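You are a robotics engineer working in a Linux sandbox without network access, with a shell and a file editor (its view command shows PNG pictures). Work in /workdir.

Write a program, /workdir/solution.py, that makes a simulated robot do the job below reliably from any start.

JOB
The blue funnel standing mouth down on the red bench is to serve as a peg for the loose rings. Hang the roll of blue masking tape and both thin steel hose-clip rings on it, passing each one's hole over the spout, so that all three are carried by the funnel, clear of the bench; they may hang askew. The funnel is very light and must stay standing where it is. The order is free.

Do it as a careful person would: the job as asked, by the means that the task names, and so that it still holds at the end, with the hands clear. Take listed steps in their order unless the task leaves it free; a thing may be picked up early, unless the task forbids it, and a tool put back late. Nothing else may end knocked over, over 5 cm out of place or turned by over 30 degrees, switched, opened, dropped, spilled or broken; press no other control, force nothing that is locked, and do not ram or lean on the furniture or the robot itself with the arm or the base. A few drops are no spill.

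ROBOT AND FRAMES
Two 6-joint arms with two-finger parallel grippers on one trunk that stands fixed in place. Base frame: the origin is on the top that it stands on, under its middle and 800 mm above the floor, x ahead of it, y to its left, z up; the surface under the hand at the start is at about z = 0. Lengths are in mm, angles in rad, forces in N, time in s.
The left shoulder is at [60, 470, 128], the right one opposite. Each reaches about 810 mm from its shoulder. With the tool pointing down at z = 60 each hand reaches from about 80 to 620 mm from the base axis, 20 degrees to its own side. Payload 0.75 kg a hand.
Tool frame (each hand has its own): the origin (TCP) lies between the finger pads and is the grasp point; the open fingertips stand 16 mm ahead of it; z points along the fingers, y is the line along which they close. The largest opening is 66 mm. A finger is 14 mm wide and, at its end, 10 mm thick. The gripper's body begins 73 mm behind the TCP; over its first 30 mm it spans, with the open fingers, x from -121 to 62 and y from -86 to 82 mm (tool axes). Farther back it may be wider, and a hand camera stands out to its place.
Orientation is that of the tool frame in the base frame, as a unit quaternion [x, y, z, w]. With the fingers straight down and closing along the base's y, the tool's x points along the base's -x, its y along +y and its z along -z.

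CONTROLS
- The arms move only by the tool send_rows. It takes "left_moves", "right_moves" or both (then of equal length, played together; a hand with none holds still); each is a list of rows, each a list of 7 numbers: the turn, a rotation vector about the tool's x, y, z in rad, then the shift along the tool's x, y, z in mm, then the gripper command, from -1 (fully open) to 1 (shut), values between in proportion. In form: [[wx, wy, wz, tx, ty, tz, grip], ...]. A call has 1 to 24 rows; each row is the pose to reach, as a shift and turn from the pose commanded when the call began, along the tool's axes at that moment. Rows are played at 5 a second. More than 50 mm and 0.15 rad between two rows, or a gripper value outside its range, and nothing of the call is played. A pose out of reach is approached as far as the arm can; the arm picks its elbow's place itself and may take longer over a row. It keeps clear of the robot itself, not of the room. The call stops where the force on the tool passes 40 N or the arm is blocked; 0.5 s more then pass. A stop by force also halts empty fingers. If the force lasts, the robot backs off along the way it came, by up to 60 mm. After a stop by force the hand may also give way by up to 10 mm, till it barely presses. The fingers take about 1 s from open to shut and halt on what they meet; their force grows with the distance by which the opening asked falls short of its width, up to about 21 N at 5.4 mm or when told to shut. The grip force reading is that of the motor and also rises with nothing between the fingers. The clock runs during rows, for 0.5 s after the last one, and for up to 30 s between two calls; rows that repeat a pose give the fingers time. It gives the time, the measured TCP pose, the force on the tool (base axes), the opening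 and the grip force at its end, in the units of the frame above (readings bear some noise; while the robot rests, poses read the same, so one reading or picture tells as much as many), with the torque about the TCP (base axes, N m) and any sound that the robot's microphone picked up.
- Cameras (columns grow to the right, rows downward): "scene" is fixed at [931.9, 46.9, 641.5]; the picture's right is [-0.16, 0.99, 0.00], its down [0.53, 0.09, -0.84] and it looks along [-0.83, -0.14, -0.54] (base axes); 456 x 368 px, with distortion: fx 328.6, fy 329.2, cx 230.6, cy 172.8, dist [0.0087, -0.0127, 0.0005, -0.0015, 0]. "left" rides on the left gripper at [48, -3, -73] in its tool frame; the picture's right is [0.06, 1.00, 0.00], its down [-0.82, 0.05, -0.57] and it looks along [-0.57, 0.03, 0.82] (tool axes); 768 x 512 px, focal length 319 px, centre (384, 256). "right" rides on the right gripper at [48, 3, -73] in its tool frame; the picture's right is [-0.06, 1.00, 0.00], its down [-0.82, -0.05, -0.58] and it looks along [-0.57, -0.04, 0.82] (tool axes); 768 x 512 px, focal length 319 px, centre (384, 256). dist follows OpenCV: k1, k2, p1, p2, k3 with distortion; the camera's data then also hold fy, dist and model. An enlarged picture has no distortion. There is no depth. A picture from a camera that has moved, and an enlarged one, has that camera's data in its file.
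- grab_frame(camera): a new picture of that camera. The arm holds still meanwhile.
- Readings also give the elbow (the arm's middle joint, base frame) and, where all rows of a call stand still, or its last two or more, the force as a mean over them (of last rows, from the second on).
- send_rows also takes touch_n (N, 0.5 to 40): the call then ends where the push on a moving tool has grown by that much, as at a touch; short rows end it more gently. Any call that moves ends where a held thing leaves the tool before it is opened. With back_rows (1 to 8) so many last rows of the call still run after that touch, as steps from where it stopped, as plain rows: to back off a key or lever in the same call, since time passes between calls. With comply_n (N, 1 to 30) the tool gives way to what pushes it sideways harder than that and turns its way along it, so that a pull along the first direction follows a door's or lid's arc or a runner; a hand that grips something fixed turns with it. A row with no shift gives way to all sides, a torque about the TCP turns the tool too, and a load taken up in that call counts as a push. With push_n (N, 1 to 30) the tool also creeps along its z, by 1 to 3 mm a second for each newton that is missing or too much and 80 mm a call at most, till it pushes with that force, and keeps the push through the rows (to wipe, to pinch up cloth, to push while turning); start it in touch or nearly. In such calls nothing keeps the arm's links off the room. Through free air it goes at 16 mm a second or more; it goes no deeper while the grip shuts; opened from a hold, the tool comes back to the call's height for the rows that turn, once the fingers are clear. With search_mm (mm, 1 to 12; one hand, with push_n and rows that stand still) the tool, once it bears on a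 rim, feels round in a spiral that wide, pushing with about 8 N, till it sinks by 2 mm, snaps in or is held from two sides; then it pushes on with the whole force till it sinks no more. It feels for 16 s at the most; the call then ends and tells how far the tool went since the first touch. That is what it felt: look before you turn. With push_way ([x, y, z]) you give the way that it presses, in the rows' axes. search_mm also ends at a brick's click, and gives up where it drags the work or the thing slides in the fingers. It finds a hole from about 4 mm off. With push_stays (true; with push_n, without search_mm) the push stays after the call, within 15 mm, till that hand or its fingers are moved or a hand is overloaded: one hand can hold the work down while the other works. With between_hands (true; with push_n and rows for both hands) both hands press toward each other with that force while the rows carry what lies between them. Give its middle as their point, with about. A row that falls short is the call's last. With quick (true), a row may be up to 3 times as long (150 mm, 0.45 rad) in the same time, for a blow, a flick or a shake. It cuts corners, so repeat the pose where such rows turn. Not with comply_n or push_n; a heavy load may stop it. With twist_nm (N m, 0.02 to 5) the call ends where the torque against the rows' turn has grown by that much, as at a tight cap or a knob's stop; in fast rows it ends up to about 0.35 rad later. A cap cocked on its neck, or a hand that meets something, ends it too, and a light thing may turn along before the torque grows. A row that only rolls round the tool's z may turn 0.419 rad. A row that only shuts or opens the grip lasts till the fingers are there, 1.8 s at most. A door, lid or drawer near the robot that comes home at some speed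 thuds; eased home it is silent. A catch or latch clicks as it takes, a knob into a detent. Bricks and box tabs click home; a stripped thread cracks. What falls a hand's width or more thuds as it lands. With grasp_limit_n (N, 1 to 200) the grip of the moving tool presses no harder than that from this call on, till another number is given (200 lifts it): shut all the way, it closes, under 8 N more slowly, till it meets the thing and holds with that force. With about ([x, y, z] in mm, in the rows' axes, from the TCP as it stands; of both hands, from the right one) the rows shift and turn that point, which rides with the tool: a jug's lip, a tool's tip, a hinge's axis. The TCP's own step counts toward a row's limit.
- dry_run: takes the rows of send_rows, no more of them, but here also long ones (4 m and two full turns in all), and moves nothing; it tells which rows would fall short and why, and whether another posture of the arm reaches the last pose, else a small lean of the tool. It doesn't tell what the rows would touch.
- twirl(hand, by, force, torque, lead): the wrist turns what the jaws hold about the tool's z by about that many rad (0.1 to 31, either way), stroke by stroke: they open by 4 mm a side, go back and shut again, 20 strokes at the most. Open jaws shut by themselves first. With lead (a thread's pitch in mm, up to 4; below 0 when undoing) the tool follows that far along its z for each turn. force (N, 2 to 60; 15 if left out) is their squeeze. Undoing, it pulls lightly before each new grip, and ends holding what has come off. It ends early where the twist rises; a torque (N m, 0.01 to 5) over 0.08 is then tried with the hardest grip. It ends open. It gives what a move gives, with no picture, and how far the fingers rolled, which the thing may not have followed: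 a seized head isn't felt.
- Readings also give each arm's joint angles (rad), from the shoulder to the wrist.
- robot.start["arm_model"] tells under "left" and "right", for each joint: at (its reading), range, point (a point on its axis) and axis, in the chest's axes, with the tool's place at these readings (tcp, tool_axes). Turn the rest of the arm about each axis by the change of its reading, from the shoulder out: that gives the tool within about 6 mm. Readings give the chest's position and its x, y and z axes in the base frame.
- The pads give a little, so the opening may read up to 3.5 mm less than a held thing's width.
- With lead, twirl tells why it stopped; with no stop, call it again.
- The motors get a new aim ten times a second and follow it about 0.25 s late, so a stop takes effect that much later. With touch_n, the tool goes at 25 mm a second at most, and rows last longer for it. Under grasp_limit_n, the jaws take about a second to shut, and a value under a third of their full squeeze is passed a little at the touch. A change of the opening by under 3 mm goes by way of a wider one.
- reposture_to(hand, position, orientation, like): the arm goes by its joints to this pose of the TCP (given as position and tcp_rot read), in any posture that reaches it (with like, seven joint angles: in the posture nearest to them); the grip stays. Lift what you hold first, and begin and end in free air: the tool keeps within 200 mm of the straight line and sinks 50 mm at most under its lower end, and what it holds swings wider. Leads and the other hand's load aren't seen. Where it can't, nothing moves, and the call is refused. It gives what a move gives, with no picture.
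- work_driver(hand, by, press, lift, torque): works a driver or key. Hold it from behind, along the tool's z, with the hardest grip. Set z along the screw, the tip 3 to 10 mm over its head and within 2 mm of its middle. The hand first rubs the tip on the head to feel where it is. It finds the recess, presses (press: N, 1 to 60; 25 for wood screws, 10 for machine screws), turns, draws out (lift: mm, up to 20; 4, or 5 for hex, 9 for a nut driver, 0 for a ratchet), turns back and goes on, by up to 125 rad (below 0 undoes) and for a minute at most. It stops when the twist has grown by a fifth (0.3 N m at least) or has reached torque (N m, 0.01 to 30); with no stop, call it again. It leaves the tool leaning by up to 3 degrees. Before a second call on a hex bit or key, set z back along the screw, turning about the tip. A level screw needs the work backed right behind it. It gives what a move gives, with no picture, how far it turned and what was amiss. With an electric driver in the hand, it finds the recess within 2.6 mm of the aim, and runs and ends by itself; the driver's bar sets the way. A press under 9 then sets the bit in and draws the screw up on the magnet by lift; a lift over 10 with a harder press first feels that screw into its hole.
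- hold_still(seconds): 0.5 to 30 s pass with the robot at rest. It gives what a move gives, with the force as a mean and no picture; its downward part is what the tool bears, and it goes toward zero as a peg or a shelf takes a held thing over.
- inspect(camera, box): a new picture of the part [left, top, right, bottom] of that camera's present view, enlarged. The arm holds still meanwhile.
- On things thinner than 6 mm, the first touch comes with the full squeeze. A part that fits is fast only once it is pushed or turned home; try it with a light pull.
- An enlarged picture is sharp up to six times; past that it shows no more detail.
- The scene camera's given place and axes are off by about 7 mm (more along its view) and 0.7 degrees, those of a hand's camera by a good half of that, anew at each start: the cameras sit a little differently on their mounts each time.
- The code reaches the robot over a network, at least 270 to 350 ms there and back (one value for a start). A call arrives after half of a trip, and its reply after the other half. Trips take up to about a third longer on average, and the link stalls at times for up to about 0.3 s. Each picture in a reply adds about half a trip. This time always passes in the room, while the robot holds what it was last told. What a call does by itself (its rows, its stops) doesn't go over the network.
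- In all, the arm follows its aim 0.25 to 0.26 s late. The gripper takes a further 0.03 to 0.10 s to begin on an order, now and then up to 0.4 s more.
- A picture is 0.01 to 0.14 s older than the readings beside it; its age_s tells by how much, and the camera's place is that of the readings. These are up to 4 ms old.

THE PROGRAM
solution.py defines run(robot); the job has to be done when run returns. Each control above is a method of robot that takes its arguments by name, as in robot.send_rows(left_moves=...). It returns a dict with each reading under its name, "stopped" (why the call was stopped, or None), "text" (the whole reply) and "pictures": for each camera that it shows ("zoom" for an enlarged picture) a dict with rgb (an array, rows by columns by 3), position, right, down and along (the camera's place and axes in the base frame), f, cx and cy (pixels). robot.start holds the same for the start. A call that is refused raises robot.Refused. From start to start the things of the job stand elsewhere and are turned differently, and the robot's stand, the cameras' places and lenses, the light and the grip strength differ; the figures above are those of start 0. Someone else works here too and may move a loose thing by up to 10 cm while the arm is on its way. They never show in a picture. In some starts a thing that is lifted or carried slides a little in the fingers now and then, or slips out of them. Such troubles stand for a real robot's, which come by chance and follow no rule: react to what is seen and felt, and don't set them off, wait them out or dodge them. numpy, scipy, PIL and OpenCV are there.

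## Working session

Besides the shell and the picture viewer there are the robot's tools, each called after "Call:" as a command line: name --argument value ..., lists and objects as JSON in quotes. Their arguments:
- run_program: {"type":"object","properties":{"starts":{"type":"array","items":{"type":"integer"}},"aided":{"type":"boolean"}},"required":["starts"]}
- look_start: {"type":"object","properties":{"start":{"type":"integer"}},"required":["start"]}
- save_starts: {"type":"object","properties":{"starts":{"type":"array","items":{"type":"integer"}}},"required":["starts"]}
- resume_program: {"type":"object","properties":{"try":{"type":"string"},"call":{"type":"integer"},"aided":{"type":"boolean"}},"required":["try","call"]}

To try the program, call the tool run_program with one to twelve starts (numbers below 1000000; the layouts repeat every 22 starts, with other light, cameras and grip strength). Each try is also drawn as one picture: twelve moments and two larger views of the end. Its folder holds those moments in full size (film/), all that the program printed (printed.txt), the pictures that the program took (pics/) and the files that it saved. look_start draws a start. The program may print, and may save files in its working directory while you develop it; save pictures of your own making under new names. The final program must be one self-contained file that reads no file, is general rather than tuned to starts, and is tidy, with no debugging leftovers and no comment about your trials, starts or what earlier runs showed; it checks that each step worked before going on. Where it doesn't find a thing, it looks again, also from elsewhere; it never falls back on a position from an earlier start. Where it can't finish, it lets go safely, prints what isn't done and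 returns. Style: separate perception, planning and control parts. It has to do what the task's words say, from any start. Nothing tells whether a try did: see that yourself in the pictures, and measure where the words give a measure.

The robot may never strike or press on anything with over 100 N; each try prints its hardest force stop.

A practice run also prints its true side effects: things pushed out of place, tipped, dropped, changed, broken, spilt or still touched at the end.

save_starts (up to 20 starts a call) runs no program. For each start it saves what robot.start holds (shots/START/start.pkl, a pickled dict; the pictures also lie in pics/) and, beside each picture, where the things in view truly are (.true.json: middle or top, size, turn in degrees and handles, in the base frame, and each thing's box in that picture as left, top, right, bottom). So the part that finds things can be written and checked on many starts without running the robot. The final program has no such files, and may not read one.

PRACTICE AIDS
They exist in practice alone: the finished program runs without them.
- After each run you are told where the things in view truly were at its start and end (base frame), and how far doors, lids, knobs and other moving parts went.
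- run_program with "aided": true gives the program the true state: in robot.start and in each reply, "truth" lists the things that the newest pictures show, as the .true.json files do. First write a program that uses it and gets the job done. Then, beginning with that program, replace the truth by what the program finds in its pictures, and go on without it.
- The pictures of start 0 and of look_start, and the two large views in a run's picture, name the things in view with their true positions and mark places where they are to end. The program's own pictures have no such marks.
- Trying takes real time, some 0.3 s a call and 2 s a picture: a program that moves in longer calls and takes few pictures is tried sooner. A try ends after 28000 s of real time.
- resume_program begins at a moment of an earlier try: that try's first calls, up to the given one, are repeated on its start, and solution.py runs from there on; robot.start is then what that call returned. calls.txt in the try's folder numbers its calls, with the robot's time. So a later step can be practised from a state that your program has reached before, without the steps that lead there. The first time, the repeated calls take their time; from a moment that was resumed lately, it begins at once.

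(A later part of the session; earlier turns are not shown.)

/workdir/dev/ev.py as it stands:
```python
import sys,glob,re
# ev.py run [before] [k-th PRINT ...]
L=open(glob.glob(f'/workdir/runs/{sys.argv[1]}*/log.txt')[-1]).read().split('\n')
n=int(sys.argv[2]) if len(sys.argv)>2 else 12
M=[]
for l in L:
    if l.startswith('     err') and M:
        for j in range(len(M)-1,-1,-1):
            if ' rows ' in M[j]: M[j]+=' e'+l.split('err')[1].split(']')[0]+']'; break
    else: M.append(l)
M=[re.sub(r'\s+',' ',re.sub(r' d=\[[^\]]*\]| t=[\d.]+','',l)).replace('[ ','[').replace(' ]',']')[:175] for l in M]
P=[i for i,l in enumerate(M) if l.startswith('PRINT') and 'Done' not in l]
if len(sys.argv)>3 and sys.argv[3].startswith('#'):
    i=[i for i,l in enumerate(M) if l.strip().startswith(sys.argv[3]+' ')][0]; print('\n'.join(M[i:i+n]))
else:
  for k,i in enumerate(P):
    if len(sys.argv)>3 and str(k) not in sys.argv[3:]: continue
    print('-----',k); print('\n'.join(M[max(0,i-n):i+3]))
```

Call:
run_program --starts '[58,56,44,45,49,50,53,57,61]' --aided true

```text
start 58: the program ran to its end; ended at 304 s after 139 calls; force stops 0; side effects: none; picture: runs/031_start58/film.png
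truly, at the start (base frame, mm): masking tape middle [270.0, 250.0, 13.0], turned -90.0 degrees; funnel middle [228.0, 86.0, 63.0], turned 88.0 degrees; hose clip middle [124.0, -127.0, 6.0], turned 14.0 degrees; hose clip middle [34.0, 173.0, 6.0], turned 55.0 degrees; C-clamp screw middle [278.0, -477.0, 13.0], turned to 0.0 degrees (shut 0.0, open 16920.0); tin of brake grease middle [515.0, -430.0, 15.0], turned -80.0 degrees; pink shop rag middle [404.0, -605.0, 14.0]; caliper guide pin middle [435.0, -329.0, 7.0], turned -99.0 degrees; C-clamp foot middle [274.0, -371.0, 13.0], slid to 0.0 (shut 0.0, open 118.0); measuring jug middle [605.0, -525.0, 73.0], turned -20.0 degrees; blue C-clamp middle [307.0, -318.0, 13.0], turned -88.0 degrees; black worn brake pad middle [195.0, -480.0, 5.0], turned -97.0 degrees; brake fluid bottle middle [650.0, -385.0, 112.0], turned -82.0 degrees; rusty worn brake pad middle [200.0, -305.0, 5.0], turned -82.0 degrees; old dirty brake caliper right sleeve middle [285.0, 379.0, 35.0], slid to 0.0 (shut 0.0, open 58.0); steel parts dish middle [530.0, -240.0, 21.0], turned -90.0 degrees
truly, at the end (base frame, mm): masking tape middle [228.0, 77.0, 47.0], turned -137.0 degrees; funnel middle [232.0, 85.0, 63.0], turned 88.0 degrees; hose clip middle [222.0, 73.0, 65.0], turned -79.0 degrees; hose clip middle [239.0, 75.0, 76.0], turned 49.0 degrees; brake cleaner can middle [441.0, 523.0, 103.0], turned -160.0 degrees; old dirty brake caliper piston middle [263.0, 429.0, 37.0], slid to 8.4 (shut 0.0, open 16.0); old dirty brake caliper middle [264.0, 429.0, 36.0], turned -94.0 degrees; clean new outer brake pad middle [442.0, 407.0, 41.0], turned -110.0 degrees; C-clamp foot middle [274.0, -371.0, 13.0], slid to 0.0 (shut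 0.0, open 118.0); clean new inner brake pad middle [486.0, 391.0, 41.0], turned -110.0 degrees; blue C-clamp middle [307.0, -318.0, 13.0], turned -88.0 degrees; C-clamp screw middle [278.0, -477.0, 13.0], turned to 0.0 degrees (shut 0.0, open 16920.0); grey-brown brake caliper middle [504.0, 384.0, 36.0], turned -110.0 degrees; caliper guide pin middle [435.0, -329.0, 7.0], turned -99.0 degrees; rusty worn brake pad middle [200.0, -305.0, 5.0], turned -82.0 degrees; black worn brake pad middle [195.0, -480.0, 5.0], turned -97.0 degrees
truly, parts that move: C-clamp screw turns from 0 (shut) to 16920 (open) degrees: 0 at the start, 0 to 0 on the way, 0 at the end; C-clamp foot slides from 0 (shut) to 118 (open) mm: 0 at the start, 0 to 0 on the way, 0 at the end; old dirty brake caliper right sleeve slides from 0 (shut) to 58 (open) mm: 0 at the start, 0 to 0 on the way, 0 at the end; old dirty brake caliper piston slides from 0 (shut) to 16 (open) mm: 8.4 at the start, 8.4 to 8.4 on the way, 8.4 at the end; old dirty brake caliper bleed screw turns from 0 (shut) to 90 (open) degrees: 0 at the start, 0 to 0 on the way, 0 at the end; old dirty brake caliper left sleeve slides from 0 (shut) to 58 (open) mm: 0 at the start, 0 to 0 on the way, 0 at the end; old rusty brake caliper left sleeve slides from 0 (shut) to 58 (open) mm: 0 at the start, 0 to 0 on the way, 0 at the end; old rusty brake caliper piston slides from 0 (shut) to 16 (open) mm: 8.4 at the start, 8.4 to 8.4 on the way, 8.4 at the end
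Done: roll of tape, 1 of 1 seen hanging on the funnel.
Done: hose clip, 2 of 2 seen hanging on the funnel.

start 56: the program ran to its end; ended at 260 s after 118 calls; force stops 0; side effects: none; picture: runs/031_start56/film.png
truly, at the start (base frame, mm): masking tape middle [260.0, 243.0, 13.0], turned -9.0 degrees; funnel middle [223.0, 89.0, 63.0], turned -176.0 degrees; hose clip middle [112.0, -36.0, 6.0], turned 179.0 degrees; hose clip middle [78.0, 177.0, 6.0], turned -23.0 degrees; spray button middle [441.0, 523.0, 214.0], slid to -0.0 (shut 0.0, open 3.0); C-clamp screw middle [278.0, -477.0, 13.0], turned to 0.0 degrees (shut 0.0, open 16920.0); tin of brake grease middle [515.0, -430.0, 15.0], turned -80.0 degrees; pink shop rag middle [404.0, -605.0, 14.0]; caliper guide pin middle [435.0, -329.0, 7.0], turned -99.0 degrees; C-clamp foot middle [274.0, -371.0, 13.0], slid to 0.0 (shut 0.0, open 118.0); measuring jug middle [605.0, -525.0, 73.0], turned -20.0 degrees; blue C-clamp middle [307.0, -318.0, 13.0], turned -88.0 degrees; lid middle [650.0, -385.0, 216.0], turned -82.0 degrees; brake cleaner can middle [441.0, 523.0, 103.0], turned -160.0 degrees; old dirty brake caliper bleed screw middle [333.0, 402.0, 39.0], turned to 0.0 degrees (shut 0.0, open 90.0); old dirty brake caliper piston middle [263.0, 429.0, 37.0], slid to 8.4 (shut 0.0, open 16.0)
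truly, at the end (base frame, mm): masking tape middle [233.0, 93.0, 45.0], turned 5.0 degrees; funnel middle [222.0, 89.0, 63.0], turned -176.0 degrees; hose clip middle [241.0, 94.0, 66.0], turned 124.0 degrees; hose clip middle [232.0, 81.0, 75.0], turned 16.0 degrees; spray button middle [441.0, 523.0, 214.0], slid to -0.0 (shut 0.0, open 3.0); C-clamp screw middle [278.0, -477.0, 13.0], turned to 0.0 degrees (shut 0.0, open 16920.0); tin of brake grease middle [515.0, -430.0, 15.0], turned -80.0 degrees; pink shop rag middle [404.0, -605.0, 14.0]; caliper guide pin middle [435.0, -329.0, 7.0], turned -99.0 degrees; C-clamp foot middle [274.0, -371.0, 13.0], slid to 0.0 (shut 0.0, open 118.0); measuring jug middle [605.0, -525.0, 73.0], turned -20.0 degrees; blue C-clamp middle [307.0, -318.0, 13.0], turned -88.0 degrees; lid middle [650.0, -385.0, 216.0], turned -82.0 degrees; brake cleaner can middle [441.0, 523.0, 103.0], turned -160.0 degrees; black worn brake pad middle [195.0, -480.0, 5.0], turned -97.0 degrees; old dirty brake caliper middle [264.0, 429.0, 36.0], turned -94.0 degrees
truly, parts that move: spray button slides from 0 (shut) to 3 (open) mm: -0 at the start, -0 to -0 on the way, -0 at the end; C-clamp screw turns from 0 (shut) to 16920 (open) degrees: 0 at the start, 0 to 0 on the way, 0 at the end; C-clamp foot slides from 0 (shut) to 118 (open) mm: 0 at the start, 0 to 0 on the way, 0 at the end; old dirty brake caliper bleed screw turns from 0 (shut) to 90 (open) degrees: 0 at the start, 0 to 0 on the way, 0 at the end; old dirty brake caliper piston slides from 0 (shut) to 16 (open) mm: 8.4 at the start, 8.4 to 8.4 on the way, 8.4 at the end; old dirty brake caliper right sleeve slides from 0 (shut) to 58 (open) mm: 0 at the start, 0 to 0 on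 the way, 0 at the end; old dirty brake caliper left sleeve slides from 0 (shut) to 58 (open) mm: 0 at the start, 0 to 0 on the way, 0 at the end; vernier slider slides from 0 (shut) to 150 (open) mm: 30 at the start, 30 to 30 on the way, 30 at the end
Done: roll of tape, 1 of 1 seen hanging on the funnel.
Done: hose clip, 2 of 2 seen hanging on the funnel.

start 44: the program ran to its end; ended at 277 s after 123 calls; force stops 0; side effects: none; picture: runs/031_start44/film.png
truly, at the start (base frame, mm): masking tape middle [270.0, 250.0, 13.0], turned -90.0 degrees; funnel middle [221.0, 102.0, 63.0], turned -78.0 degrees; hose clip middle [139.0, -53.0, 6.0], turned -114.0 degrees; hose clip middle [66.0, 296.0, 6.0], turned 86.0 degrees; tin of brake grease middle [515.0, -430.0, 15.0], turned -80.0 degrees; pink shop rag middle [404.0, -605.0, 14.0]; caliper guide pin middle [435.0, -329.0, 7.0], turned -99.0 degrees; measuring jug middle [605.0, -525.0, 73.0], turned -20.0 degrees; blue C-clamp middle [307.0, -318.0, 13.0], turned -88.0 degrees; spray button middle [441.0, 523.0, 214.0], slid to -0.0 (shut 0.0, open 3.0); brake fluid bottle middle [650.0, -385.0, 112.0], turned -82.0 degrees; old dirty brake caliper piston middle [263.0, 429.0, 37.0], slid to 8.4 (shut 0.0, open 16.0); old dirty brake caliper right sleeve middle [285.0, 379.0, 35.0], slid to 0.0 (shut 0.0, open 58.0); old dirty brake caliper bleed screw middle [333.0, 402.0, 39.0], turned to 0.0 degrees (shut 0.0, open 90.0); old dirty brake caliper middle [264.0, 429.0, 36.0], turned -94.0 degrees; old dirty brake caliper left sleeve middle [292.0, 476.0, 35.0], slid to 0.0 (shut 0.0, open 58.0)
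truly, at the end (base frame, mm): masking tape middle [223.0, 113.0, 46.0], turned -76.0 degrees; funnel middle [221.0, 102.0, 63.0], turned -78.0 degrees; hose clip middle [214.0, 119.0, 66.0], turned -141.0 degrees; hose clip middle [228.0, 119.0, 75.0], turned 126.0 degrees; tin of brake grease middle [515.0, -430.0, 15.0], turned -80.0 degrees; pink shop rag middle [404.0, -605.0, 14.0]; caliper guide pin middle [435.0, -329.0, 7.0], turned -99.0 degrees; measuring jug middle [605.0, -525.0, 73.0], turned -20.0 degrees; blue C-clamp middle [307.0, -318.0, 13.0], turned -88.0 degrees; old dirty brake caliper bleed screw middle [333.0, 402.0, 39.0], turned to 0.0 degrees (shut 0.0, open 90.0); old dirty brake caliper right sleeve middle [285.0, 379.0, 35.0], slid to 0.0 (shut 0.0, open 58.0); old dirty brake caliper piston middle [263.0, 429.0, 37.0], slid to 8.4 (shut 0.0, open 16.0); old dirty brake caliper middle [264.0, 429.0, 36.0], turned -94.0 degrees; brake fluid bottle middle [650.0, -385.0, 112.0], turned -82.0 degrees; clean new outer brake pad middle [442.0, 407.0, 41.0], turned -110.0 degrees; clean new inner brake pad middle [486.0, 391.0, 41.0], turned -110.0 degrees
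truly, parts that move: spray button slides from 0 (shut) to 3 (open) mm: -0 at the start, -0 to -0 on the way, -0 at the end; old dirty brake caliper piston slides from 0 (shut) to 16 (open) mm: 8.4 at the start, 8.4 to 8.4 on the way, 8.4 at the end; old dirty brake caliper right sleeve slides from 0 (shut) to 58 (open) mm: 0 at the start, 0 to 0 on the way, 0 at the end; old dirty brake caliper bleed screw turns from 0 (shut) to 90 (open) degrees: 0 at the start, 0 to 0 on the way, 0 at the end; old dirty brake caliper left sleeve slides from 0 (shut) to 58 (open) mm: 0 at the start, 0 to 0 on the way, 0 at the end; old rusty brake caliper right sleeve slides from 0 (shut) to 58 (open) mm: 0 at the start, 0 to 0 on the way, 0 at the end; C-clamp screw turns from 0 (shut) to 16920 (open) degrees: 0 at the start, 0 to 0 on the way, 0 at the end; C-clamp foot slides from 0 (shut) to 118 (open) mm: 0 at the start, 0 to 0 on the way, 0 at the end
Done: roll of tape, 1 of 1 seen hanging on the funnel.
Done: hose clip, 2 of 2 seen hanging on the funnel.

start 45: the program ran to its end; ended at 335 s after 151 calls; force stops 0; side effects: none; picture: runs/031_start45/film.png
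truly, at the start (base frame, mm): masking tape middle [270.0, 450.0, 13.0], turned -90.0 degrees; funnel middle [196.0, 281.0, 63.0], turned -179.0 degrees; hose clip middle [2.0, 228.0, 6.0], turned -76.0 degrees; hose clip middle [169.0, 420.0, 6.0], turned 39.0 degrees; pink shop rag middle [404.0, -405.0, 14.0]; wire brush middle [305.0, -515.0, 20.0], turned -86.0 degrees; parts scale tare button middle [489.0, -555.0, 19.0], slid to -0.0 (shut 0.0, open 2.0); grease brush middle [410.0, -610.0, 5.0], turned -82.0 degrees; parts scale middle [575.0, -500.0, 9.0], turned -90.0 degrees; vernier gauge middle [207.0, -501.0, 3.0], turned -87.0 degrees; vernier slider middle [213.0, -455.0, 4.0], slid to 30.0 (shut 0.0, open 150.0); measuring jug middle [605.0, -325.0, 73.0], turned -20.0 degrees; C-clamp screw middle [278.0, -277.0, 13.0], turned to 0.0 degrees (shut 0.0, open 16920.0); tin of brake grease middle [515.0, -230.0, 15.0], turned -80.0 degrees; black worn brake pad middle [195.0, -280.0, 5.0], turned -97.0 degrees; old rusty brake caliper left sleeve middle [293.0, 118.0, 35.0], slid to 0.0 (shut 0.0, open 58.0)
truly, at the end (base frame, mm): masking tape middle [202.0, 281.0, 46.0], turned 146.0 degrees; funnel middle [196.0, 281.0, 63.0], turned -179.0 degrees; hose clip middle [197.0, 283.0, 66.0], turned -113.0 degrees; hose clip middle [215.0, 281.0, 75.0], turned 96.0 degrees; pink shop rag middle [404.0, -405.0, 14.0]; wire brush middle [305.0, -515.0, 20.0], turned -86.0 degrees; parts scale tare button middle [489.0, -555.0, 19.0], slid to -0.0 (shut 0.0, open 2.0); grease brush middle [410.0, -610.0, 5.0], turned -82.0 degrees; parts scale middle [575.0, -500.0, 9.0], turned -90.0 degrees; vernier gauge middle [207.0, -501.0, 3.0], turned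 -87.0 degrees; vernier slider middle [213.0, -455.0, 4.0], slid to 30.0 (shut 0.0, open 150.0); measuring jug middle [605.0, -325.0, 73.0], turned -20.0 degrees; C-clamp screw middle [278.0, -277.0, 13.0], turned to 0.0 degrees (shut 0.0, open 16920.0); tin of brake grease middle [515.0, -230.0, 15.0], turned -80.0 degrees; black charger clamp middle [497.0, 446.0, 12.0], turned 56.0 degrees; black worn brake pad middle [195.0, -280.0, 5.0], turned -97.0 degrees
truly, parts that move: parts scale tare button slides from 0 (shut) to 2 (open) mm: -0 at the start, -0 to -0 on the way, -0 at the end; vernier slider slides from 0 (shut) to 150 (open) mm: 30 at the start, 30 to 30 on the way, 30 at the end; C-clamp screw turns from 0 (shut) to 16920 (open) degrees: 0 at the start, 0 to 0 on the way, 0 at the end; old rusty brake caliper left sleeve slides from 0 (shut) to 58 (open) mm: 0 at the start, 0 to 0 on the way, 0 at the end; old dirty brake caliper right sleeve slides from 0 (shut) to 58 (open) mm: 0 at the start, 0 to 0 on the way, 0 at the end; old dirty brake caliper bleed screw turns from 0 (shut) to 90 (open) degrees: 0 at the start, 0 to 0 on the way, 0 at the end; old dirty brake caliper piston slides from 0 (shut) to 16 (open) mm: 8.4 at the start, 8.4 to 8.4 on the way, 8.4 at the end; old rusty brake caliper piston slides from 0 (shut) to 16 (open) mm: 8.4 at the start, 8.4 to 8.4 on the way, 8.4 at the end
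Trying again: the hose clip is held only by its edge.
Done: roll of tape, 1 of 1 seen hanging on the funnel.
Done: hose clip, 2 of 2 seen hanging on the funnel.

start 49: the program ran to its end; ended at 301 s after 137 calls; force stops 0; side effects: none; picture: runs/031_start49/film.png
truly, at the start (base frame, mm): masking tape middle [270.0, 250.0, 13.0], turned -90.0 degrees; funnel middle [223.0, 82.0, 63.0], turned -30.0 degrees; hose clip middle [119.0, -126.0, 6.0], turned -137.0 degrees; hose clip middle [86.0, 186.0, 6.0], turned -95.0 degrees; C-clamp screw middle [278.0, -477.0, 13.0], turned to 0.0 degrees (shut 0.0, open 16920.0); tin of brake grease middle [515.0, -430.0, 15.0], turned -80.0 degrees; pink shop rag middle [404.0, -605.0, 14.0]; spray button middle [441.0, 523.0, 214.0], slid to -0.0 (shut 0.0, open 3.0); caliper guide pin middle [435.0, -329.0, 7.0], turned -99.0 degrees; old dirty brake caliper right sleeve middle [285.0, 379.0, 35.0], slid to 0.0 (shut 0.0, open 58.0); measuring jug middle [605.0, -525.0, 73.0], turned -20.0 degrees; old dirty brake caliper piston middle [263.0, 429.0, 37.0], slid to 8.4 (shut 0.0, open 16.0); blue C-clamp middle [307.0, -318.0, 13.0], turned -88.0 degrees; old dirty brake caliper bleed screw middle [333.0, 402.0, 39.0], turned to 0.0 degrees (shut 0.0, open 90.0); old dirty brake caliper middle [264.0, 429.0, 36.0], turned -94.0 degrees; old dirty brake caliper left sleeve middle [292.0, 476.0, 35.0], slid to 0.0 (shut 0.0, open 58.0)
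truly, at the end (base frame, mm): masking tape middle [211.0, 92.0, 46.0], turned -152.0 degrees; funnel middle [224.0, 83.0, 63.0], turned -30.0 degrees; hose clip middle [223.0, 91.0, 74.0], turned 116.0 degrees; hose clip middle [206.0, 91.0, 65.0], turned -104.0 degrees; old dirty brake caliper bleed screw middle [333.0, 402.0, 39.0], turned to 0.0 degrees (shut 0.0, open 90.0); old dirty brake caliper right sleeve middle [285.0, 379.0, 35.0], slid to 0.0 (shut 0.0, open 58.0); brake cleaner can middle [441.0, 523.0, 103.0], turned -160.0 degrees; old dirty brake caliper piston middle [263.0, 429.0, 37.0], slid to 8.4 (shut 0.0, open 16.0); old dirty brake caliper left sleeve middle [292.0, 476.0, 35.0], slid to 0.0 (shut 0.0, open 58.0); old dirty brake caliper middle [264.0, 429.0, 36.0], turned -94.0 degrees; C-clamp foot middle [274.0, -371.0, 13.0], slid to 0.0 (shut 0.0, open 118.0); blue C-clamp middle [307.0, -318.0, 13.0], turned -88.0 degrees; C-clamp screw middle [278.0, -477.0, 13.0], turned to 0.0 degrees (shut 0.0, open 16920.0); caliper guide pin middle [435.0, -329.0, 7.0], turned -99.0 degrees; grey-brown brake caliper middle [504.0, 384.0, 36.0], turned -110.0 degrees; lid middle [650.0, -385.0, 216.0], turned -82.0 degrees
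truly, parts that move: C-clamp screw turns from 0 (shut) to 16920 (open) degrees: 0 at the start, 0 to 0 on the way, 0 at the end; spray button slides from 0 (shut) to 3 (open) mm: -0 at the start, -0 to -0 on the way, -0 at the end; old dirty brake caliper right sleeve slides from 0 (shut) to 58 (open) mm: 0 at the start, 0 to 0 on the way, 0 at the end; old dirty brake caliper piston slides from 0 (shut) to 16 (open) mm: 8.4 at the start, 8.4 to 8.4 on the way, 8.4 at the end; old dirty brake caliper bleed screw turns from 0 (shut) to 90 (open) degrees: 0 at the start, 0 to 0 on the way, 0 at the end; old dirty brake caliper left sleeve slides from 0 (shut) to 58 (open) mm: 0 at the start, 0 to 0 on the way, 0 at the end; C-clamp foot slides from 0 (shut) to 118 (open) mm: 0 at the start, 0 to 0 on the way, 0 at the end; vernier slider slides from 0 (shut) to 150 (open) mm: 30 at the start, 30 to 30 on the way, 30 at the end
Done: roll of tape, 1 of 1 seen hanging on the funnel.
Done: hose clip, 2 of 2 seen hanging on the funnel.

start 50: the program ran to its end; ended at 263 s after 122 calls; force stops 0; side effects: none; picture: runs/031_start50/film.png
truly, at the start (base frame, mm): masking tape middle [271.0, 263.0, 13.0], turned 78.0 degrees; funnel middle [253.0, 106.0, 63.0], turned 8.0 degrees; hose clip middle [117.0, -7.0, 6.0], turned -136.0 degrees; hose clip middle [64.0, 177.0, 6.0], turned -74.0 degrees; spray button middle [441.0, 523.0, 214.0], slid to -0.0 (shut 0.0, open 3.0); C-clamp screw middle [278.0, -477.0, 13.0], turned to 0.0 degrees (shut 0.0, open 16920.0); brake cleaner can middle [441.0, 523.0, 103.0], turned -160.0 degrees; tin of brake grease middle [515.0, -430.0, 15.0], turned -80.0 degrees; pink shop rag middle [404.0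, -605.0, 14.0]; caliper guide pin middle [435.0, -329.0, 7.0], turned -99.0 degrees; C-clamp foot middle [274.0, -371.0, 13.0], slid to 0.0 (shut 0.0, open 118.0); measuring jug middle [605.0, -525.0, 73.0], turned -20.0 degrees; old dirty brake caliper left sleeve middle [292.0, 476.0, 35.0], slid to 0.0 (shut 0.0, open 58.0); blue C-clamp middle [307.0, -318.0, 13.0], turned -88.0 degrees; old dirty brake caliper bleed screw middle [333.0, 402.0, 39.0], turned to 0.0 degrees (shut 0.0, open 90.0); old dirty brake caliper piston middle [263.0, 429.0, 37.0], slid to 8.4 (shut 0.0, open 16.0)
truly, at the end (base frame, mm): masking tape middle [240.0, 105.0, 45.0], turned 40.0 degrees; funnel middle [253.0, 105.0, 63.0], turned 8.0 degrees; hose clip middle [241.0, 112.0, 73.0], turned -176.0 degrees; hose clip middle [242.0, 95.0, 65.0], turned -5.0 degrees; spray button middle [441.0, 523.0, 214.0], slid to -0.0 (shut 0.0, open 3.0); C-clamp screw middle [278.0, -477.0, 13.0], turned to 0.0 degrees (shut 0.0, open 16920.0); tin of brake grease middle [515.0, -430.0, 15.0], turned -80.0 degrees; pink shop rag middle [404.0, -605.0, 14.0]; caliper guide pin middle [435.0, -329.0, 7.0], turned -99.0 degrees; C-clamp foot middle [274.0, -371.0, 13.0], slid to 0.0 (shut 0.0, open 118.0); measuring jug middle [605.0, -525.0, 73.0], turned -20.0 degrees; blue C-clamp middle [307.0, -318.0, 13.0], turned -88.0 degrees; lid middle [650.0, -385.0, 216.0], turned -82.0 degrees; brake cleaner can middle [441.0, 523.0, 103.0], turned -160.0 degrees; old dirty brake caliper piston middle [263.0, 429.0, 37.0], slid to 8.4 (shut 0.0, open 16.0); black worn brake pad middle [195.0, -480.0, 5.0], turned -97.0 degrees
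truly, parts that move: spray button slides from 0 (shut) to 3 (open) mm: -0 at the start, -0 to -0 on the way, -0 at the end; C-clamp screw turns from 0 (shut) to 16920 (open) degrees: 0 at the start, 0 to 0 on the way, 0 at the end; C-clamp foot slides from 0 (shut) to 118 (open) mm: 0 at the start, 0 to 0 on the way, 0 at the end; old dirty brake caliper left sleeve slides from 0 (shut) to 58 (open) mm: 0 at the start, 0 to 0 on the way, 0 at the end; old dirty brake caliper bleed screw turns from 0 (shut) to 90 (open) degrees: 0 at the start, 0 to 0 on the way, 0 at the end; old dirty brake caliper piston slides from 0 (shut) to 16 (open) mm: 8.4 at the start, 8.4 to 8.4 on the way, 8.4 at the end; old dirty brake caliper right sleeve slides from 0 (shut) to 58 (open) mm: 0 at the start, 0 to 0 on the way, 0 at the end; old rusty brake caliper left sleeve slides from 0 (shut) to 58 (open) mm: 0 at the start, 0 to 0 on the way, 0 at the end
Done: roll of tape, 1 of 1 seen hanging on the funnel.
Done: hose clip, 2 of 2 seen hanging on the funnel.

start 53: the program ran to its end; ended at 686 s after 325 calls; force stops 1, the hardest at 61 N; side effects: none; picture: runs/031_start53/film.png
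truly, at the start (base frame, mm): masking tape middle [270.0, 450.0, 13.0], turned -90.0 degrees; funnel middle [178.0, 317.0, 63.0], turned -5.0 degrees; hose clip middle [59.0, 133.0, 6.0], turned -130.0 degrees; hose clip middle [48.0, 347.0, 6.0], turned -140.0 degrees; pink shop rag middle [404.0, -405.0, 14.0]; wire brush middle [305.0, -515.0, 20.0], turned -86.0 degrees; parts scale tare button middle [489.0, -555.0, 19.0], slid to -0.0 (shut 0.0, open 2.0); grease brush middle [410.0, -610.0, 5.0], turned -82.0 degrees; parts scale middle [575.0, -500.0, 9.0], turned -90.0 degrees; vernier gauge middle [207.0, -501.0, 3.0], turned -87.0 degrees; vernier slider middle [213.0, -455.0, 4.0], slid to 30.0 (shut 0.0, open 150.0); measuring jug middle [605.0, -325.0, 73.0], turned -20.0 degrees; C-clamp screw middle [278.0, -277.0, 13.0], turned to 0.0 degrees (shut 0.0, open 16920.0); black charger clamp middle [497.0, 446.0, 12.0], turned 56.0 degrees; red clamp lead middle [489.0, 384.0, -9.0]; black clamp lever middle [520.0, 429.0, 12.0], turned to -0.0 degrees (shut 0.0, open 24.0)
truly, at the end (base frame, mm): masking tape middle [171.0, 315.0, 46.0], turned -92.0 degrees; funnel middle [183.0, 320.0, 63.0], turned -5.0 degrees; hose clip middle [165.0, 316.0, 65.0], turned -47.0 degrees; hose clip middle [169.0, 328.0, 74.0], turned 38.0 degrees; pink shop rag middle [404.0, -405.0, 14.0]; C-clamp screw middle [278.0, -277.0, 13.0], turned to 0.0 degrees (shut 0.0, open 16920.0); wire brush middle [305.0, -515.0, 20.0], turned -86.0 degrees; vernier slider middle [213.0, -455.0, 4.0], slid to 30.0 (shut 0.0, open 150.0); vernier gauge middle [207.0, -501.0, 3.0], turned -87.0 degrees; black charger clamp middle [497.0, 446.0, 12.0], turned 56.0 degrees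; black worn brake pad middle [195.0, -280.0, 5.0], turned -97.0 degrees; red clamp lead middle [489.0, 384.0, -9.0]; black clamp lever middle [520.0, 429.0, 12.0], turned to -0.0 degrees (shut 0.0, open 24.0); clean new outer brake pad middle [442.0, 607.0, 41.0], turned -110.0 degrees; measuring jug middle [605.0, -325.0, 73.0], turned -20.0 degrees; parts scale tare button middle [489.0, -555.0, 19.0], slid to -0.0 (shut 0.0, open 2.0)
truly, parts that move: parts scale tare button slides from 0 (shut) to 2 (open) mm: -0 at the start, -0 to -0 on the way, -0 at the end; vernier slider slides from 0 (shut) to 150 (open) mm: 30 at the start, 30 to 30 on the way, 30 at the end; C-clamp screw turns from 0 (shut) to 16920 (open) degrees: 0 at the start, 0 to 0 on the way, 0 at the end; black clamp lever turns from 0 (shut) to 24 (open) degrees: -0 at the start, -0 to -0 on the way, -0 at the end; old dirty brake caliper bleed screw turns from 0 (shut) to 90 (open) degrees: 0 at the start, 0 to 0 on the way, 0 at the end; old dirty brake caliper piston slides from 0 (shut) to 16 (open) mm: 8.4 at the start, 8.4 to 8.4 on the way, 8.4 at the end; old rusty brake caliper bleed screw turns from 0 (shut) to 90 (open) degrees: 0 at the start, 0 to 0 on the way, 0 at the end; old rusty brake caliper left sleeve slides from 0 (shut) to 58 (open) mm: 0 at the start, 0 to 0 on the way, 0 at the end
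Trying again: the roll of tape is not in the fingers.
Trying again: the roll of tape is held only by its edge.
While letting go: stopped in row 1 (left hand): the held thing left the tool.
Trying again: stopped in row 5 (left hand): the held thing left the tool.
Trying again: stopped in row 1 (left hand): the force on the tool passed its limit at 61 N (the readings are from after the stop).
Trying again: the hose clip is not where it was.
Trying again: stopped in row 9 (left hand): the held thing left the tool.
Done: roll of tape, 1 of 1 seen hanging on the funnel.
Done: hose clip, 2 of 2 seen hanging on the funnel.

start 57: the program ran to its end; ended at 468 s after 224 calls; force stops 0; side effects: none; picture: runs/031_start57/film.png
truly, at the start (base frame, mm): masking tape middle [263.0, 255.0, 13.0], turned 88.0 degrees; funnel middle [205.0, 85.0, 63.0], turned -90.0 degrees; hose clip middle [81.0, 63.0, 6.0], turned 28.0 degrees; hose clip middle [30.0, 281.0, 6.0], turned 152.0 degrees; spray button middle [441.0, 523.0, 214.0], slid to -0.0 (shut 0.0, open 3.0); C-clamp screw middle [278.0, -477.0, 13.0], turned to 0.0 degrees (shut 0.0, open 16920.0); tin of brake grease middle [515.0, -430.0, 15.0], turned -80.0 degrees; pink shop rag middle [404.0, -605.0, 14.0]; old dirty brake caliper bleed screw middle [333.0, 402.0, 39.0], turned to 0.0 degrees (shut 0.0, open 90.0); old dirty brake caliper right sleeve middle [285.0, 379.0, 35.0], slid to 0.0 (shut 0.0, open 58.0); old dirty brake caliper piston middle [263.0, 429.0, 37.0], slid to 8.4 (shut 0.0, open 16.0); caliper guide pin middle [435.0, -329.0, 7.0], turned -99.0 degrees; C-clamp foot middle [274.0, -371.0, 13.0], slid to 0.0 (shut 0.0, open 118.0); old dirty brake caliper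 middle [264.0, 429.0, 36.0], turned -94.0 degrees; measuring jug middle [605.0, -525.0, 73.0], turned -20.0 degrees; old dirty brake caliper left sleeve middle [292.0, 476.0, 35.0], slid to 0.0 (shut 0.0, open 58.0)
truly, at the end (base frame, mm): masking tape middle [202.0, 95.0, 47.0], turned 41.0 degrees; funnel middle [209.0, 86.0, 63.0], turned -90.0 degrees; hose clip middle [212.0, 88.0, 74.0], turned 13.0 degrees; hose clip middle [206.0, 106.0, 66.0], turned -155.0 degrees; C-clamp screw middle [278.0, -477.0, 13.0], turned to 0.0 degrees (shut 0.0, open 16920.0); tin of brake grease middle [515.0, -430.0, 15.0], turned -80.0 degrees; pink shop rag middle [404.0, -605.0, 14.0]; caliper guide pin middle [435.0, -329.0, 7.0], turned -99.0 degrees; C-clamp foot middle [274.0, -371.0, 13.0], slid to 0.0 (shut 0.0, open 118.0); measuring jug middle [605.0, -525.0, 73.0], turned -20.0 degrees; blue C-clamp middle [307.0, -318.0, 13.0], turned -88.0 degrees; brake cleaner can middle [441.0, 523.0, 103.0], turned -160.0 degrees; old dirty brake caliper middle [264.0, 429.0, 36.0], turned -94.0 degrees; black worn brake pad middle [195.0, -480.0, 5.0], turned -97.0 degrees; clean new outer brake pad middle [442.0, 407.0, 41.0], turned -110.0 degrees; brake fluid bottle middle [650.0, -385.0, 112.0], turned -82.0 degrees
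truly, parts that move: spray button slides from 0 (shut) to 3 (open) mm: -0 at the start, -0 to -0 on the way, -0 at the end; C-clamp screw turns from 0 (shut) to 16920 (open) degrees: 0 at the start, 0 to 0 on the way, 0 at the end; old dirty brake caliper bleed screw turns from 0 (shut) to 90 (open) degrees: 0 at the start, 0 to 0 on the way, 0 at the end; old dirty brake caliper right sleeve slides from 0 (shut) to 58 (open) mm: 0 at the start, 0 to 0 on the way, 0 at the end; old dirty brake caliper piston slides from 0 (shut) to 16 (open) mm: 8.4 at the start, 8.4 to 8.4 on the way, 8.4 at the end; C-clamp foot slides from 0 (shut) to 118 (open) mm: 0 at the start, 0 to 0 on the way, 0 at the end; old dirty brake caliper left sleeve slides from 0 (shut) to 58 (open) mm: 0 at the start, 0 to 0 on the way, 0 at the end; old rusty brake caliper left sleeve slides from 0 (shut) to 58 (open) mm: 0 at the start, 0 to 0 on the way, 0 at the end
Trying again: there is no way to take the hose clip.
Trying again: the hose clip is not where it was.
Trying again: the hose clip is held only by its edge.
While letting go: stopped in row 1 (left hand): the held thing left the tool.
Trying again: stopped in row 9 (left hand): the held thing left the tool.
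Done: roll of tape, 1 of 1 seen hanging on the funnel.
Done: hose clip, 2 of 2 seen hanging on the funnel.

start 61: the program ran to its end; ended at 447 s after 219 calls; force stops 0; side effects: none; picture: runs/031_start61/film.png
truly, at the start (base frame, mm): masking tape middle [244.0, 437.0, 13.0], turned -92.0 degrees; funnel middle [195.0, 276.0, 63.0], turned 6.0 degrees; hose clip middle [31.0, 137.0, 6.0], turned 39.0 degrees; hose clip middle [73.0, 342.0, 6.0], turned 133.0 degrees; pink shop rag middle [404.0, -405.0, 14.0]; wire brush middle [305.0, -515.0, 20.0], turned -86.0 degrees; parts scale tare button middle [489.0, -555.0, 19.0], slid to -0.0 (shut 0.0, open 2.0); grease brush middle [410.0, -610.0, 5.0], turned -82.0 degrees; parts scale middle [575.0, -500.0, 9.0], turned -90.0 degrees; vernier gauge middle [207.0, -501.0, 3.0], turned -87.0 degrees; vernier slider middle [213.0, -455.0, 4.0], slid to 30.0 (shut 0.0, open 150.0); measuring jug middle [605.0, -325.0, 73.0], turned -20.0 degrees; C-clamp screw middle [278.0, -277.0, 13.0], turned to 0.0 degrees (shut 0.0, open 16920.0); old rusty brake caliper left sleeve middle [293.0, 118.0, 35.0], slid to 0.0 (shut 0.0, open 58.0); tin of brake grease middle [515.0, -230.0, 15.0], turned -80.0 degrees; old rusty brake caliper bleed screw middle [342.0, 97.0, 39.0], turned to 0.0 degrees (shut 0.0, open 90.0)
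truly, at the end (base frame, mm): masking tape middle [187.0, 274.0, 46.0], turned 126.0 degrees; funnel middle [201.0, 276.0, 63.0], turned 6.0 degrees; hose clip middle [181.0, 278.0, 66.0], turned -98.0 degrees; hose clip middle [184.0, 284.0, 75.0], turned -133.0 degrees; pink shop rag middle [404.0, -405.0, 14.0]; wire brush middle [305.0, -515.0, 20.0], turned -86.0 degrees; parts scale tare button middle [489.0, -555.0, 19.0], slid to -0.0 (shut 0.0, open 2.0); grease brush middle [410.0, -610.0, 5.0], turned -82.0 degrees; parts scale middle [575.0, -500.0, 9.0], turned -90.0 degrees; vernier gauge middle [207.0, -501.0, 3.0], turned -87.0 degrees; vernier slider middle [213.0, -455.0, 4.0], slid to 30.0 (shut 0.0, open 150.0); measuring jug middle [605.0, -325.0, 73.0], turned -20.0 degrees; C-clamp screw middle [278.0, -277.0, 13.0], turned to 0.0 degrees (shut 0.0, open 16920.0); tin of brake grease middle [515.0, -230.0, 15.0], turned -80.0 degrees; black charger clamp middle [497.0, 446.0, 12.0], turned 56.0 degrees; black worn brake pad middle [195.0, -280.0, 5.0], turned -97.0 degrees
truly, parts that move: parts scale tare button slides from 0 (shut) to 2 (open) mm: -0 at the start, -0 to -0 on the way, -0 at the end; vernier slider slides from 0 (shut) to 150 (open) mm: 30 at the start, 30 to 30 on the way, 30 at the end; C-clamp screw turns from 0 (shut) to 16920 (open) degrees: 0 at the start, 0 to 0 on the way, 0 at the end; old rusty brake caliper left sleeve slides from 0 (shut) to 58 (open) mm: 0 at the start, 0 to 0 on the way, 0 at the end; old rusty brake caliper bleed screw turns from 0 (shut) to 90 (open) degrees: 0 at the start, 0 to 0 on the way, 0 at the end; old dirty brake caliper right sleeve slides from 0 (shut) to 58 (open) mm: 0 at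 the start, 0 to 0 on the way, 0 at the end; old dirty brake caliper bleed screw turns from 0 (shut) to 90 (open) degrees: 0 at the start, 0 to 0 on the way, 0 at the end; old dirty brake caliper piston slides from 0 (shut) to 16 (open) mm: 8.4 at the start, 8.4 to 8.4 on the way, 8.4 at the end
Trying again: the roll of tape is not in the fingers.
Trying again: stopped in row 7 (left hand): the held thing left the tool.
Trying again: the hose clip is held only by its edge.
While letting go: stopped in row 11 (left hand): the held thing left the tool.
Done: roll of tape, 1 of 1 seen hanging on the funnel.
Done: hose clip, 2 of 2 seen hanging on the funnel.
```

```bash
cd /workdir/runs; python3 ../dev/ev.py 031_start53 26 2 3 | cut -c1-170
```

```text
----- 2
< choose_grasp yaw 0.70 pitch 0.00 off 47 room 16 cpu 0.9
 #65 rows l n=3 p=[301.5 430.3 135.8] w=46.1 F=[4. -1. 5.] 
 #66 rows l n=3 p=[313.1 406.8 136.1] w=46.1 F=[-9. 4. -4.] e [0.3 -0.7 0.7]
 #67 look 24 zoom
 fit tape s=0.55 at [269.1 460.9 5.8] tilt [3. -4.5] | in tool [-0.4 58.5 135.6] [0.6 -0.5]
 #68 rows l n=8 p=[311.8 412.1 71.3] w=46.1 F=[2. -1. 6.] e [1.3 -0.2 0.7]
 #69 look 25 zoom
 fit tape s=0.52 at [271.6 456.6 4.2] tilt [2.5 -4.] | in tool [3.4 53.8 71.9] [-0.2 0.5]
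 #70 rows l n=4 p=[306.8 415.6 49.2] w=46.1 F=[1. -3. 7.] e [-0.8 -0.2 1.7]
 #71 look 26 zoom
 fit tape s=0.49 at [272. 455. 3.6] tilt [2.5 -3.8] | in tool [2.4 48.9 49.4] [-0.2 -0.]
 #72 rows l n=4 p=[306.1 417.5 24.9] w=46.1 F=[0. -1. 6.] e [-0. 0.2 -0.7]
 #73 look 27 zoom
 fit tape s=0.44 at [272.8 453.1 3.6] tilt [2.7 -3.7] | in tool [3.1 47. 24.9] [-0.3 -0.2]
 can_close off -0.6 0.0 1.0
 #74 rows l n=3 p=[305.8 418. 24.6] w=15.4 F=[-0. -1. 6.] 
 truth masking tape [275. 451. 14.] t1
 #75 rows l n=7 p=[308.5 416.1 58.5] w=16.4 F=[-1. 0. -10.] e [1.2 0.4 -1.]
 truth masking tape [281. 447. 16.] t0
 truth masking tape [281. 445. 13.] t0
 #76 look 28 zoom
 fit held s=0.13 at [286.4 456.2 22.2] tilt [-17.8 -21.3] | in tool [-8.4 42.1 40.1] [26.7 -0.9]
PRINT Trying again: the roll of tape is held only by its edge.
> put_down
 #77 rows l n=22 p=[308.8 415.5 60.] w=8.0 F=[-3. 1. -0.] stopped in row 1 (left hand): the held thing left the tool; the commanded pose is now the measured one
 TEXT []
PRINT While letting go: stopped in row 1 (left hand): the held thing left the tool.
> let_go
 #78 rows l n=3 p=[309. 415.4 59.9] w=25.7 F=[1. -1. 1.] 
----- 3
 #107 rows l n=6 p=[206.5 364.7 190.9] w=15.4 F=[9. -3. 4.] e [-0.9 0. -3.2]
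 truth masking tape [168. 325. 183.] t9
 #108 rows l n=4 p=[205.9 364.2 168.5] w=15.4 F=[7. -6. 4.] e [-1.5 -0.5 -0.6]
 truth masking tape [168. 324. 160.] t9
 #109 look 40 zoom
 fit held s=0.22 at [167.8 331.1 145.3] tilt [6.4 4.3] | in tool [-1.9 -45.8 30.] [-0.9 -0.6]
 fit spout at [167.7 325.9 118.8] | in tool [-5.9 -45.3 56.6]
 #110 rows l n=7 p=[207. 361.8 180.2] w=15.5 F=[-0. 0. 6.] e [-1.4 1.4 -2.1]
 truth masking tape [168. 321. 166.] t8
 #111 rows l n=6 p=[206.8 361.6 154.5] w=15.4 F=[-0. -0. 5.] e [-1.6 1.2 -2.8]
 truth masking tape [168. 321. 141.] t9
 #112 rows l n=2 p=[207.7 360.9 154.2] w=15.4 F=[4. -1. -4.] e [-0.7 0.5 -3.1]
 truth masking tape [170. 320. 141.] t9
 #113 rows l n=2 p=[209. 360.3 157.5] w=15.4 F=[2. -3. -7.] e [0.6 -0.1 0.2]
 truth masking tape [171. 319. 144.] t8
< close_in cpu 2.0
 #114 rows l n=8 p=[206.3 361.7 112.5] w=15.4 F=[-0. -1. 5.] e [-2.1 1.3 -0.8]
 truth masking tape [168. 321. 99.] t9
 #115 rows l n=2 p=[207.1 360.8 111.9] w=15.4 F=[-6. 6. -3.] e [-1.3 0.4 -1.4]
 truth masking tape [170. 320. 98.] t8
 #116 look 41 zoom
 fit held s=0.24 at [168.3 327.9 83.2] tilt [7.1 2.6] | in tool [-1.2 -45.4 35.2] [-2.3 -0.9]
 #117 rows l n=10 p=[203.8 361.7 93.] w=8.1 F=[1. 1. -8.] stopped in row 5 (left hand): the held thing left the tool; the commanded pose is now the measured one
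 TEXT []
 truth funnel [183. 320. 63.] t0
 truth masking tape [171. 315. 46.] t8
PRINT Trying again: stopped in row 5 (left hand): the held thing left the tool.
> let_go
 #118 rows l n=3 p=[204.3 361.5 93.3] w=26.0 F=[4. -2. -6.] 
```

```bash
cd /workdir/runs; python3 ../dev/ev.py 031_start57 14 0 1 | cut -c1-170
```

```text
----- 0
< survey cpu 16.7
> hemmed_in 
< hemmed_in cpu 1.9
> hemmed_in 
< hemmed_in cpu 3.7
> pick hose clip 
> look_with_funnel hose clip 
 #17 rows l n=11 p=[123.5 47.7 200.4] w=66.4 F=[-3. 19. -8.] e [-0.6 -0. 0.4]
 #18 look 10 
 fit spout at [192.7 83.9 114.9] | in tool [-1.5 73.5 89.5]
 #19 look 11 zoom
 fit clip s=0.91 at [58.9 46.9 6.5] tilt [1.4 6.2] | in tool [-49.2 -64.5 188.1] [22.3 2.4]
< look_with_funnel cpu 1.5
> choose_grasp hose clip 
PRINT Trying again: there is no way to take the hose clip.
> let_go
 #20 rows l n=2 p=[123.3 47.3 200.6] w=66.4 F=[-2. 14. -4.] e [-0.1 -1.3 -0.2]
----- 1
< choose_grasp yaw -1.87 pitch 0.55 off -4 room 16 cpu 0.6
 #27 rows l n=19 p=[83. 106.2 113.8] w=66.4 F=[-0. -2. 8.] e [0.7 1.8 0.8]
 #28 look 15 
 #29 look 16 zoom
 fit clip s=0.94 at [74.6 53. 14.1] tilt [0.3 5.9] | in tool [6. 6.7 112.5] [-25.1 -1.3]
 fit clip s=0.42 at [78.3 62.4 24.7] tilt [-3.9 -1.] | in tool [9. 7.6 98.2] [-31.8 -3.4]
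> choose_grasp hose clip 
< choose_grasp yaw -1.84 pitch 0.42 off -5 room 16 cpu 0.6
 #31 rows l n=3 p=[93.9 118.6 122.5] w=66.4 F=[1. -8. -8.] e [1.1 0.7 -1.2]
 #32 look 17 zoom
 fit clip s=0.96 at [73.2 52.3 15.6] tilt [0.4 6.] | in tool [-7.6 -6.3 127.5] [-23.2 0.6]
 #33 rows l n=8 p=[85.9 88.5 67.9] w=66.4 F=[-2. 13. 1.] e [1.5 1.8 0.7]
 truth hose clip [99. 130. 6.] t0 [30. 281. 6.] t0
 #34 look 18 zoom
PRINT Trying again: the hose clip is not where it was.
> let_go
 #35 rows l n=13 p=[95. 134.5 144.1] w=66.4 F=[-0. -2. -10.] e [-0.9 1.7 -1.4]
```

```bash
cd /workdir/runs; python3 ../dev/ev.py 031_start53 75 '#118' | cut -c1-170
```

```text
 #118 rows l n=3 p=[204.3 361.5 93.3] w=26.0 F=[4. -2. -6.] 
 #119 rows l n=11 p=[214.7 365.7 172.1] w=26.0 F=[1. -2. -8.] e [0.8 -1.4 2.9]
 #120 rows l n=4 p=[215.4 366.1 202.5] w=26.0 F=[2. -1. -8.] e [0.7 0.4 2.5]
 #121 rows l n=3 p=[215.7 366.4 203.7] w=66.2 F=[0. -1. -6.] 
< let_go cpu 0.0
 #122 look 42 
 fit spout at [172.2 329.1 114.6] | in tool [-1.4 -44.4 95.7]
 fit clip s=0.98 at [55.1 155.1 -8.] tilt [2.4 -4.8] | in tool [-63. -226.7 243.9] [-5.5 -8.6]
> survey 
 #123 rows l n=2 p=[216.3 366.5 204.6] w=66.2 F=[1. -1. -4.] e [1. 0.6 1.]
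 #124 reposture [216.3 366.5 204.6] [216.6 366.8 204.7] None
 #125 rows l n=18 p=[214.8 4.9 226.] w=66.2 F=[-5. 16. -6.] e [0.4 0. -4.]
 #126 look 43 
 #127 rows l n=16 p=[210.5 133.1 266.] w=66.2 F=[3. -8. 1.] e [-0.5 0.9 -4.]
 #128 look 44 
 fit spout at [190.7 360.6 109.1] | in tool [69.2 210.1 167.7]
 #129 rows l n=17 p=[125.1 179.4 269.] w=66.2 F=[4. -13. 7.] e [-0.5 2.2 -1.]
 #130 look 45 
 fit clip s=0.89 at [80.2 152.3 -0.4] tilt [-1.2 -4.] | in tool [-42.2 -47.4 266.4] [1.8 -2.3]
 #131 rows l n=9 p=[88.7 252.6 227.8] w=66.2 F=[3. -11. 4.] e [2.3 1.1 -2.2]
 #132 look 46 
 fit spout at [203.4 337.2 110.6] | in tool [5.2 124.8 136.6]
 fit clip s=0.89 at [77.1 147.9 0.3] tilt [-1.4 -3.1] | in tool [-199.8 -22.8 149.] [25.1 -1.7]
 fit clip s=0.80 at [2.6 287.3 4.4] tilt [0.4 -0.3] | in tool [-69. -80.6 216.5] [27.4 0.5]
 #133 rows l n=10 p=[196.9 298.5 231.1] w=66.2 F=[2. -4. -5.] e [0.2 0.9 1.1]
 #134 look 47 
 fit spout at [180.8 335.5 118.9] | in tool [-20.6 11.1 116.5]
 fit clip s=0.84 at [-8.6 294.4 4.4] tilt [1.7 -2.3] | in tool [-2.1 -163.1 257.8] [25.3 -0.1]
 #135 rows l n=12 p=[271.4 414.3 239.1] w=66.2 F=[2. -1. -6.] e [-1.7 -1.2 -0.9]
 #136 look 48 
 fit spout at [150.1 317. 86.1] | in tool [8.9 -123.5 178.7]
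 fit clip s=0.92 at [51.2 155.3 1.4] tilt [3.2 -4.5] | in tool [17.5 -304.5 280.1] [23.6 -3.6]
 #137 rows l n=15 p=[346. 146.4 301.1] w=66.2 F=[-9. 12. -10.] e [2.3 -0.4 1.1]
 #138 look 49 
 #139 rows l n=11 p=[416.7 339.6 302.7] w=66.2 F=[8. -4. 0.] e [-0.2 0. -7.3]
 #140 look 50 
 fit clip s=0.43 at [609.1 226.6 26.7] tilt [0.9 -9.4] | in tool [-225.3 -40. 271.1] [-2.9 -8.3]
 #141 look 51 zoom
 #142 rows l n=12 p=[343.3 558.1 307.7] w=66.2 F=[13. 3. 6.] e [-3.2 -0.5 -2.3]
 #143 look 52 
 fit clip s=0.42 at [562.4 764.6 1.1] tilt [5. -3.] | in tool [-327.3 133.2 244.8] [7.8 -4.4]
 fit clip s=0.33 at [562.9 783.2 7.8] tilt [3.8 -4.1] | in tool [-331.8 150.8 237.] [9.3 -5.2]
 #144 look 53 zoom
 #145 look 54 zoom
 fit clip s=0.31 at [556.7 759. 9.] tilt [7.6 -4.3] | in tool [-320. 129.3 237.9] [5.8 -6.4]
 #146 rows l n=21 p=[263.2 345.4 276.2] w=66.2 F=[10. -7. 6.] e [-1.3 0.9 -3.8]
 #147 look 55 
 fit spout at [169.5 334. 111.1] | in tool [-33.8 -84. 166.1]
 fit clip s=0.82 at [-15.4 293.7 5.5] tilt [2.5 -2.] | in tool [-24.7 -263.2 287.6] [20.7 0.6]
 fit clip s=0.31 at [481.1 667.3 -20.2] tilt [-4.2 -0.6] | in tool [34.2 354. 336.2] [24.8 -4.4]
 #148 look 56 zoom
 #149 rows l n=9 p=[147.3 247.8 259.6] w=66.2 F=[6. -8. 6.] e [0.4 1.6 -0.4]
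 #150 look 57 
 fit spout at [190. 339.5 116.9] | in tool [-31.7 98. 141.1]
 fit clip s=0.87 at [-1.8 295.2 3.9] tilt [0.3 -1.7] | in tool [33.1 -59.6 291.] [21.1 -1.]
 #151 rows l n=11 p=[17. 142.4 276.9] w=66.2 F=[2. 7. -4.] e [-0.4 -0.3 -3.1]
 #152 look 58 
 fit clip s=0.88 at [87.9 145.1 3.4] tilt [-2. -1.] | in tool [-51. 68.2 269.5] [5.7 -2.3]
< survey cpu 33.6
 #153 rows l n=20 p=[327.8 387.4 296.4] w=66.2 F=[9. -4. 6.] e [0.4 0.2 -3.6]
> survey 
 #154 rows r n=10 p=[273.2 -416.5 240.7] w=66.0 F=[12. 2. 4.] e [0.1 -0.8 0.7]
 #155 look 59 
 #156 rows r n=12 p=[196.2 -298.6 228.4] w=66.0 F=[1. -0. 4.] e [-0.5 -0.8 -1.6]
 #157 look 60 
 #158 rows r n=10 p=[85.4 -251.2 227.6] w=66.0 F=[-0. -9. -5.] e [-1. 0.5 -2.4]
 #159 look 61 
 #160 rows r n=9 p=[122.9 -176.7 267.5] w=66.0 F=[-4. -11. -8.] e [-2.7 0.7 -2.5]
 #161 look 62 
 fit clip s=0.61 at [44.8 112.4 4.9] tilt [3.7 -0.5] | in tool [-291.8 137.5 234.3] [5.6 -3.7]
 #162 look 63 zoom
 fit clip s=0.93 at [45.2 112. 4.7] tilt [3.6 -0.9] | in tool [-290.3 137.4 235.5] [5.8 -3.8]
 #163 rows r n=17 p=[209.8 -131.7 269.5] w=66.0 F=[-6. -12. -9.] e [-1.2 0.7 -0.5]
 #164 look 64 
 #165 rows r n=16 p=[216.7 -5. 229.9] w=66.0 F=[-3. -14. -5.] e [2.3 0.1 -0.1]
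```

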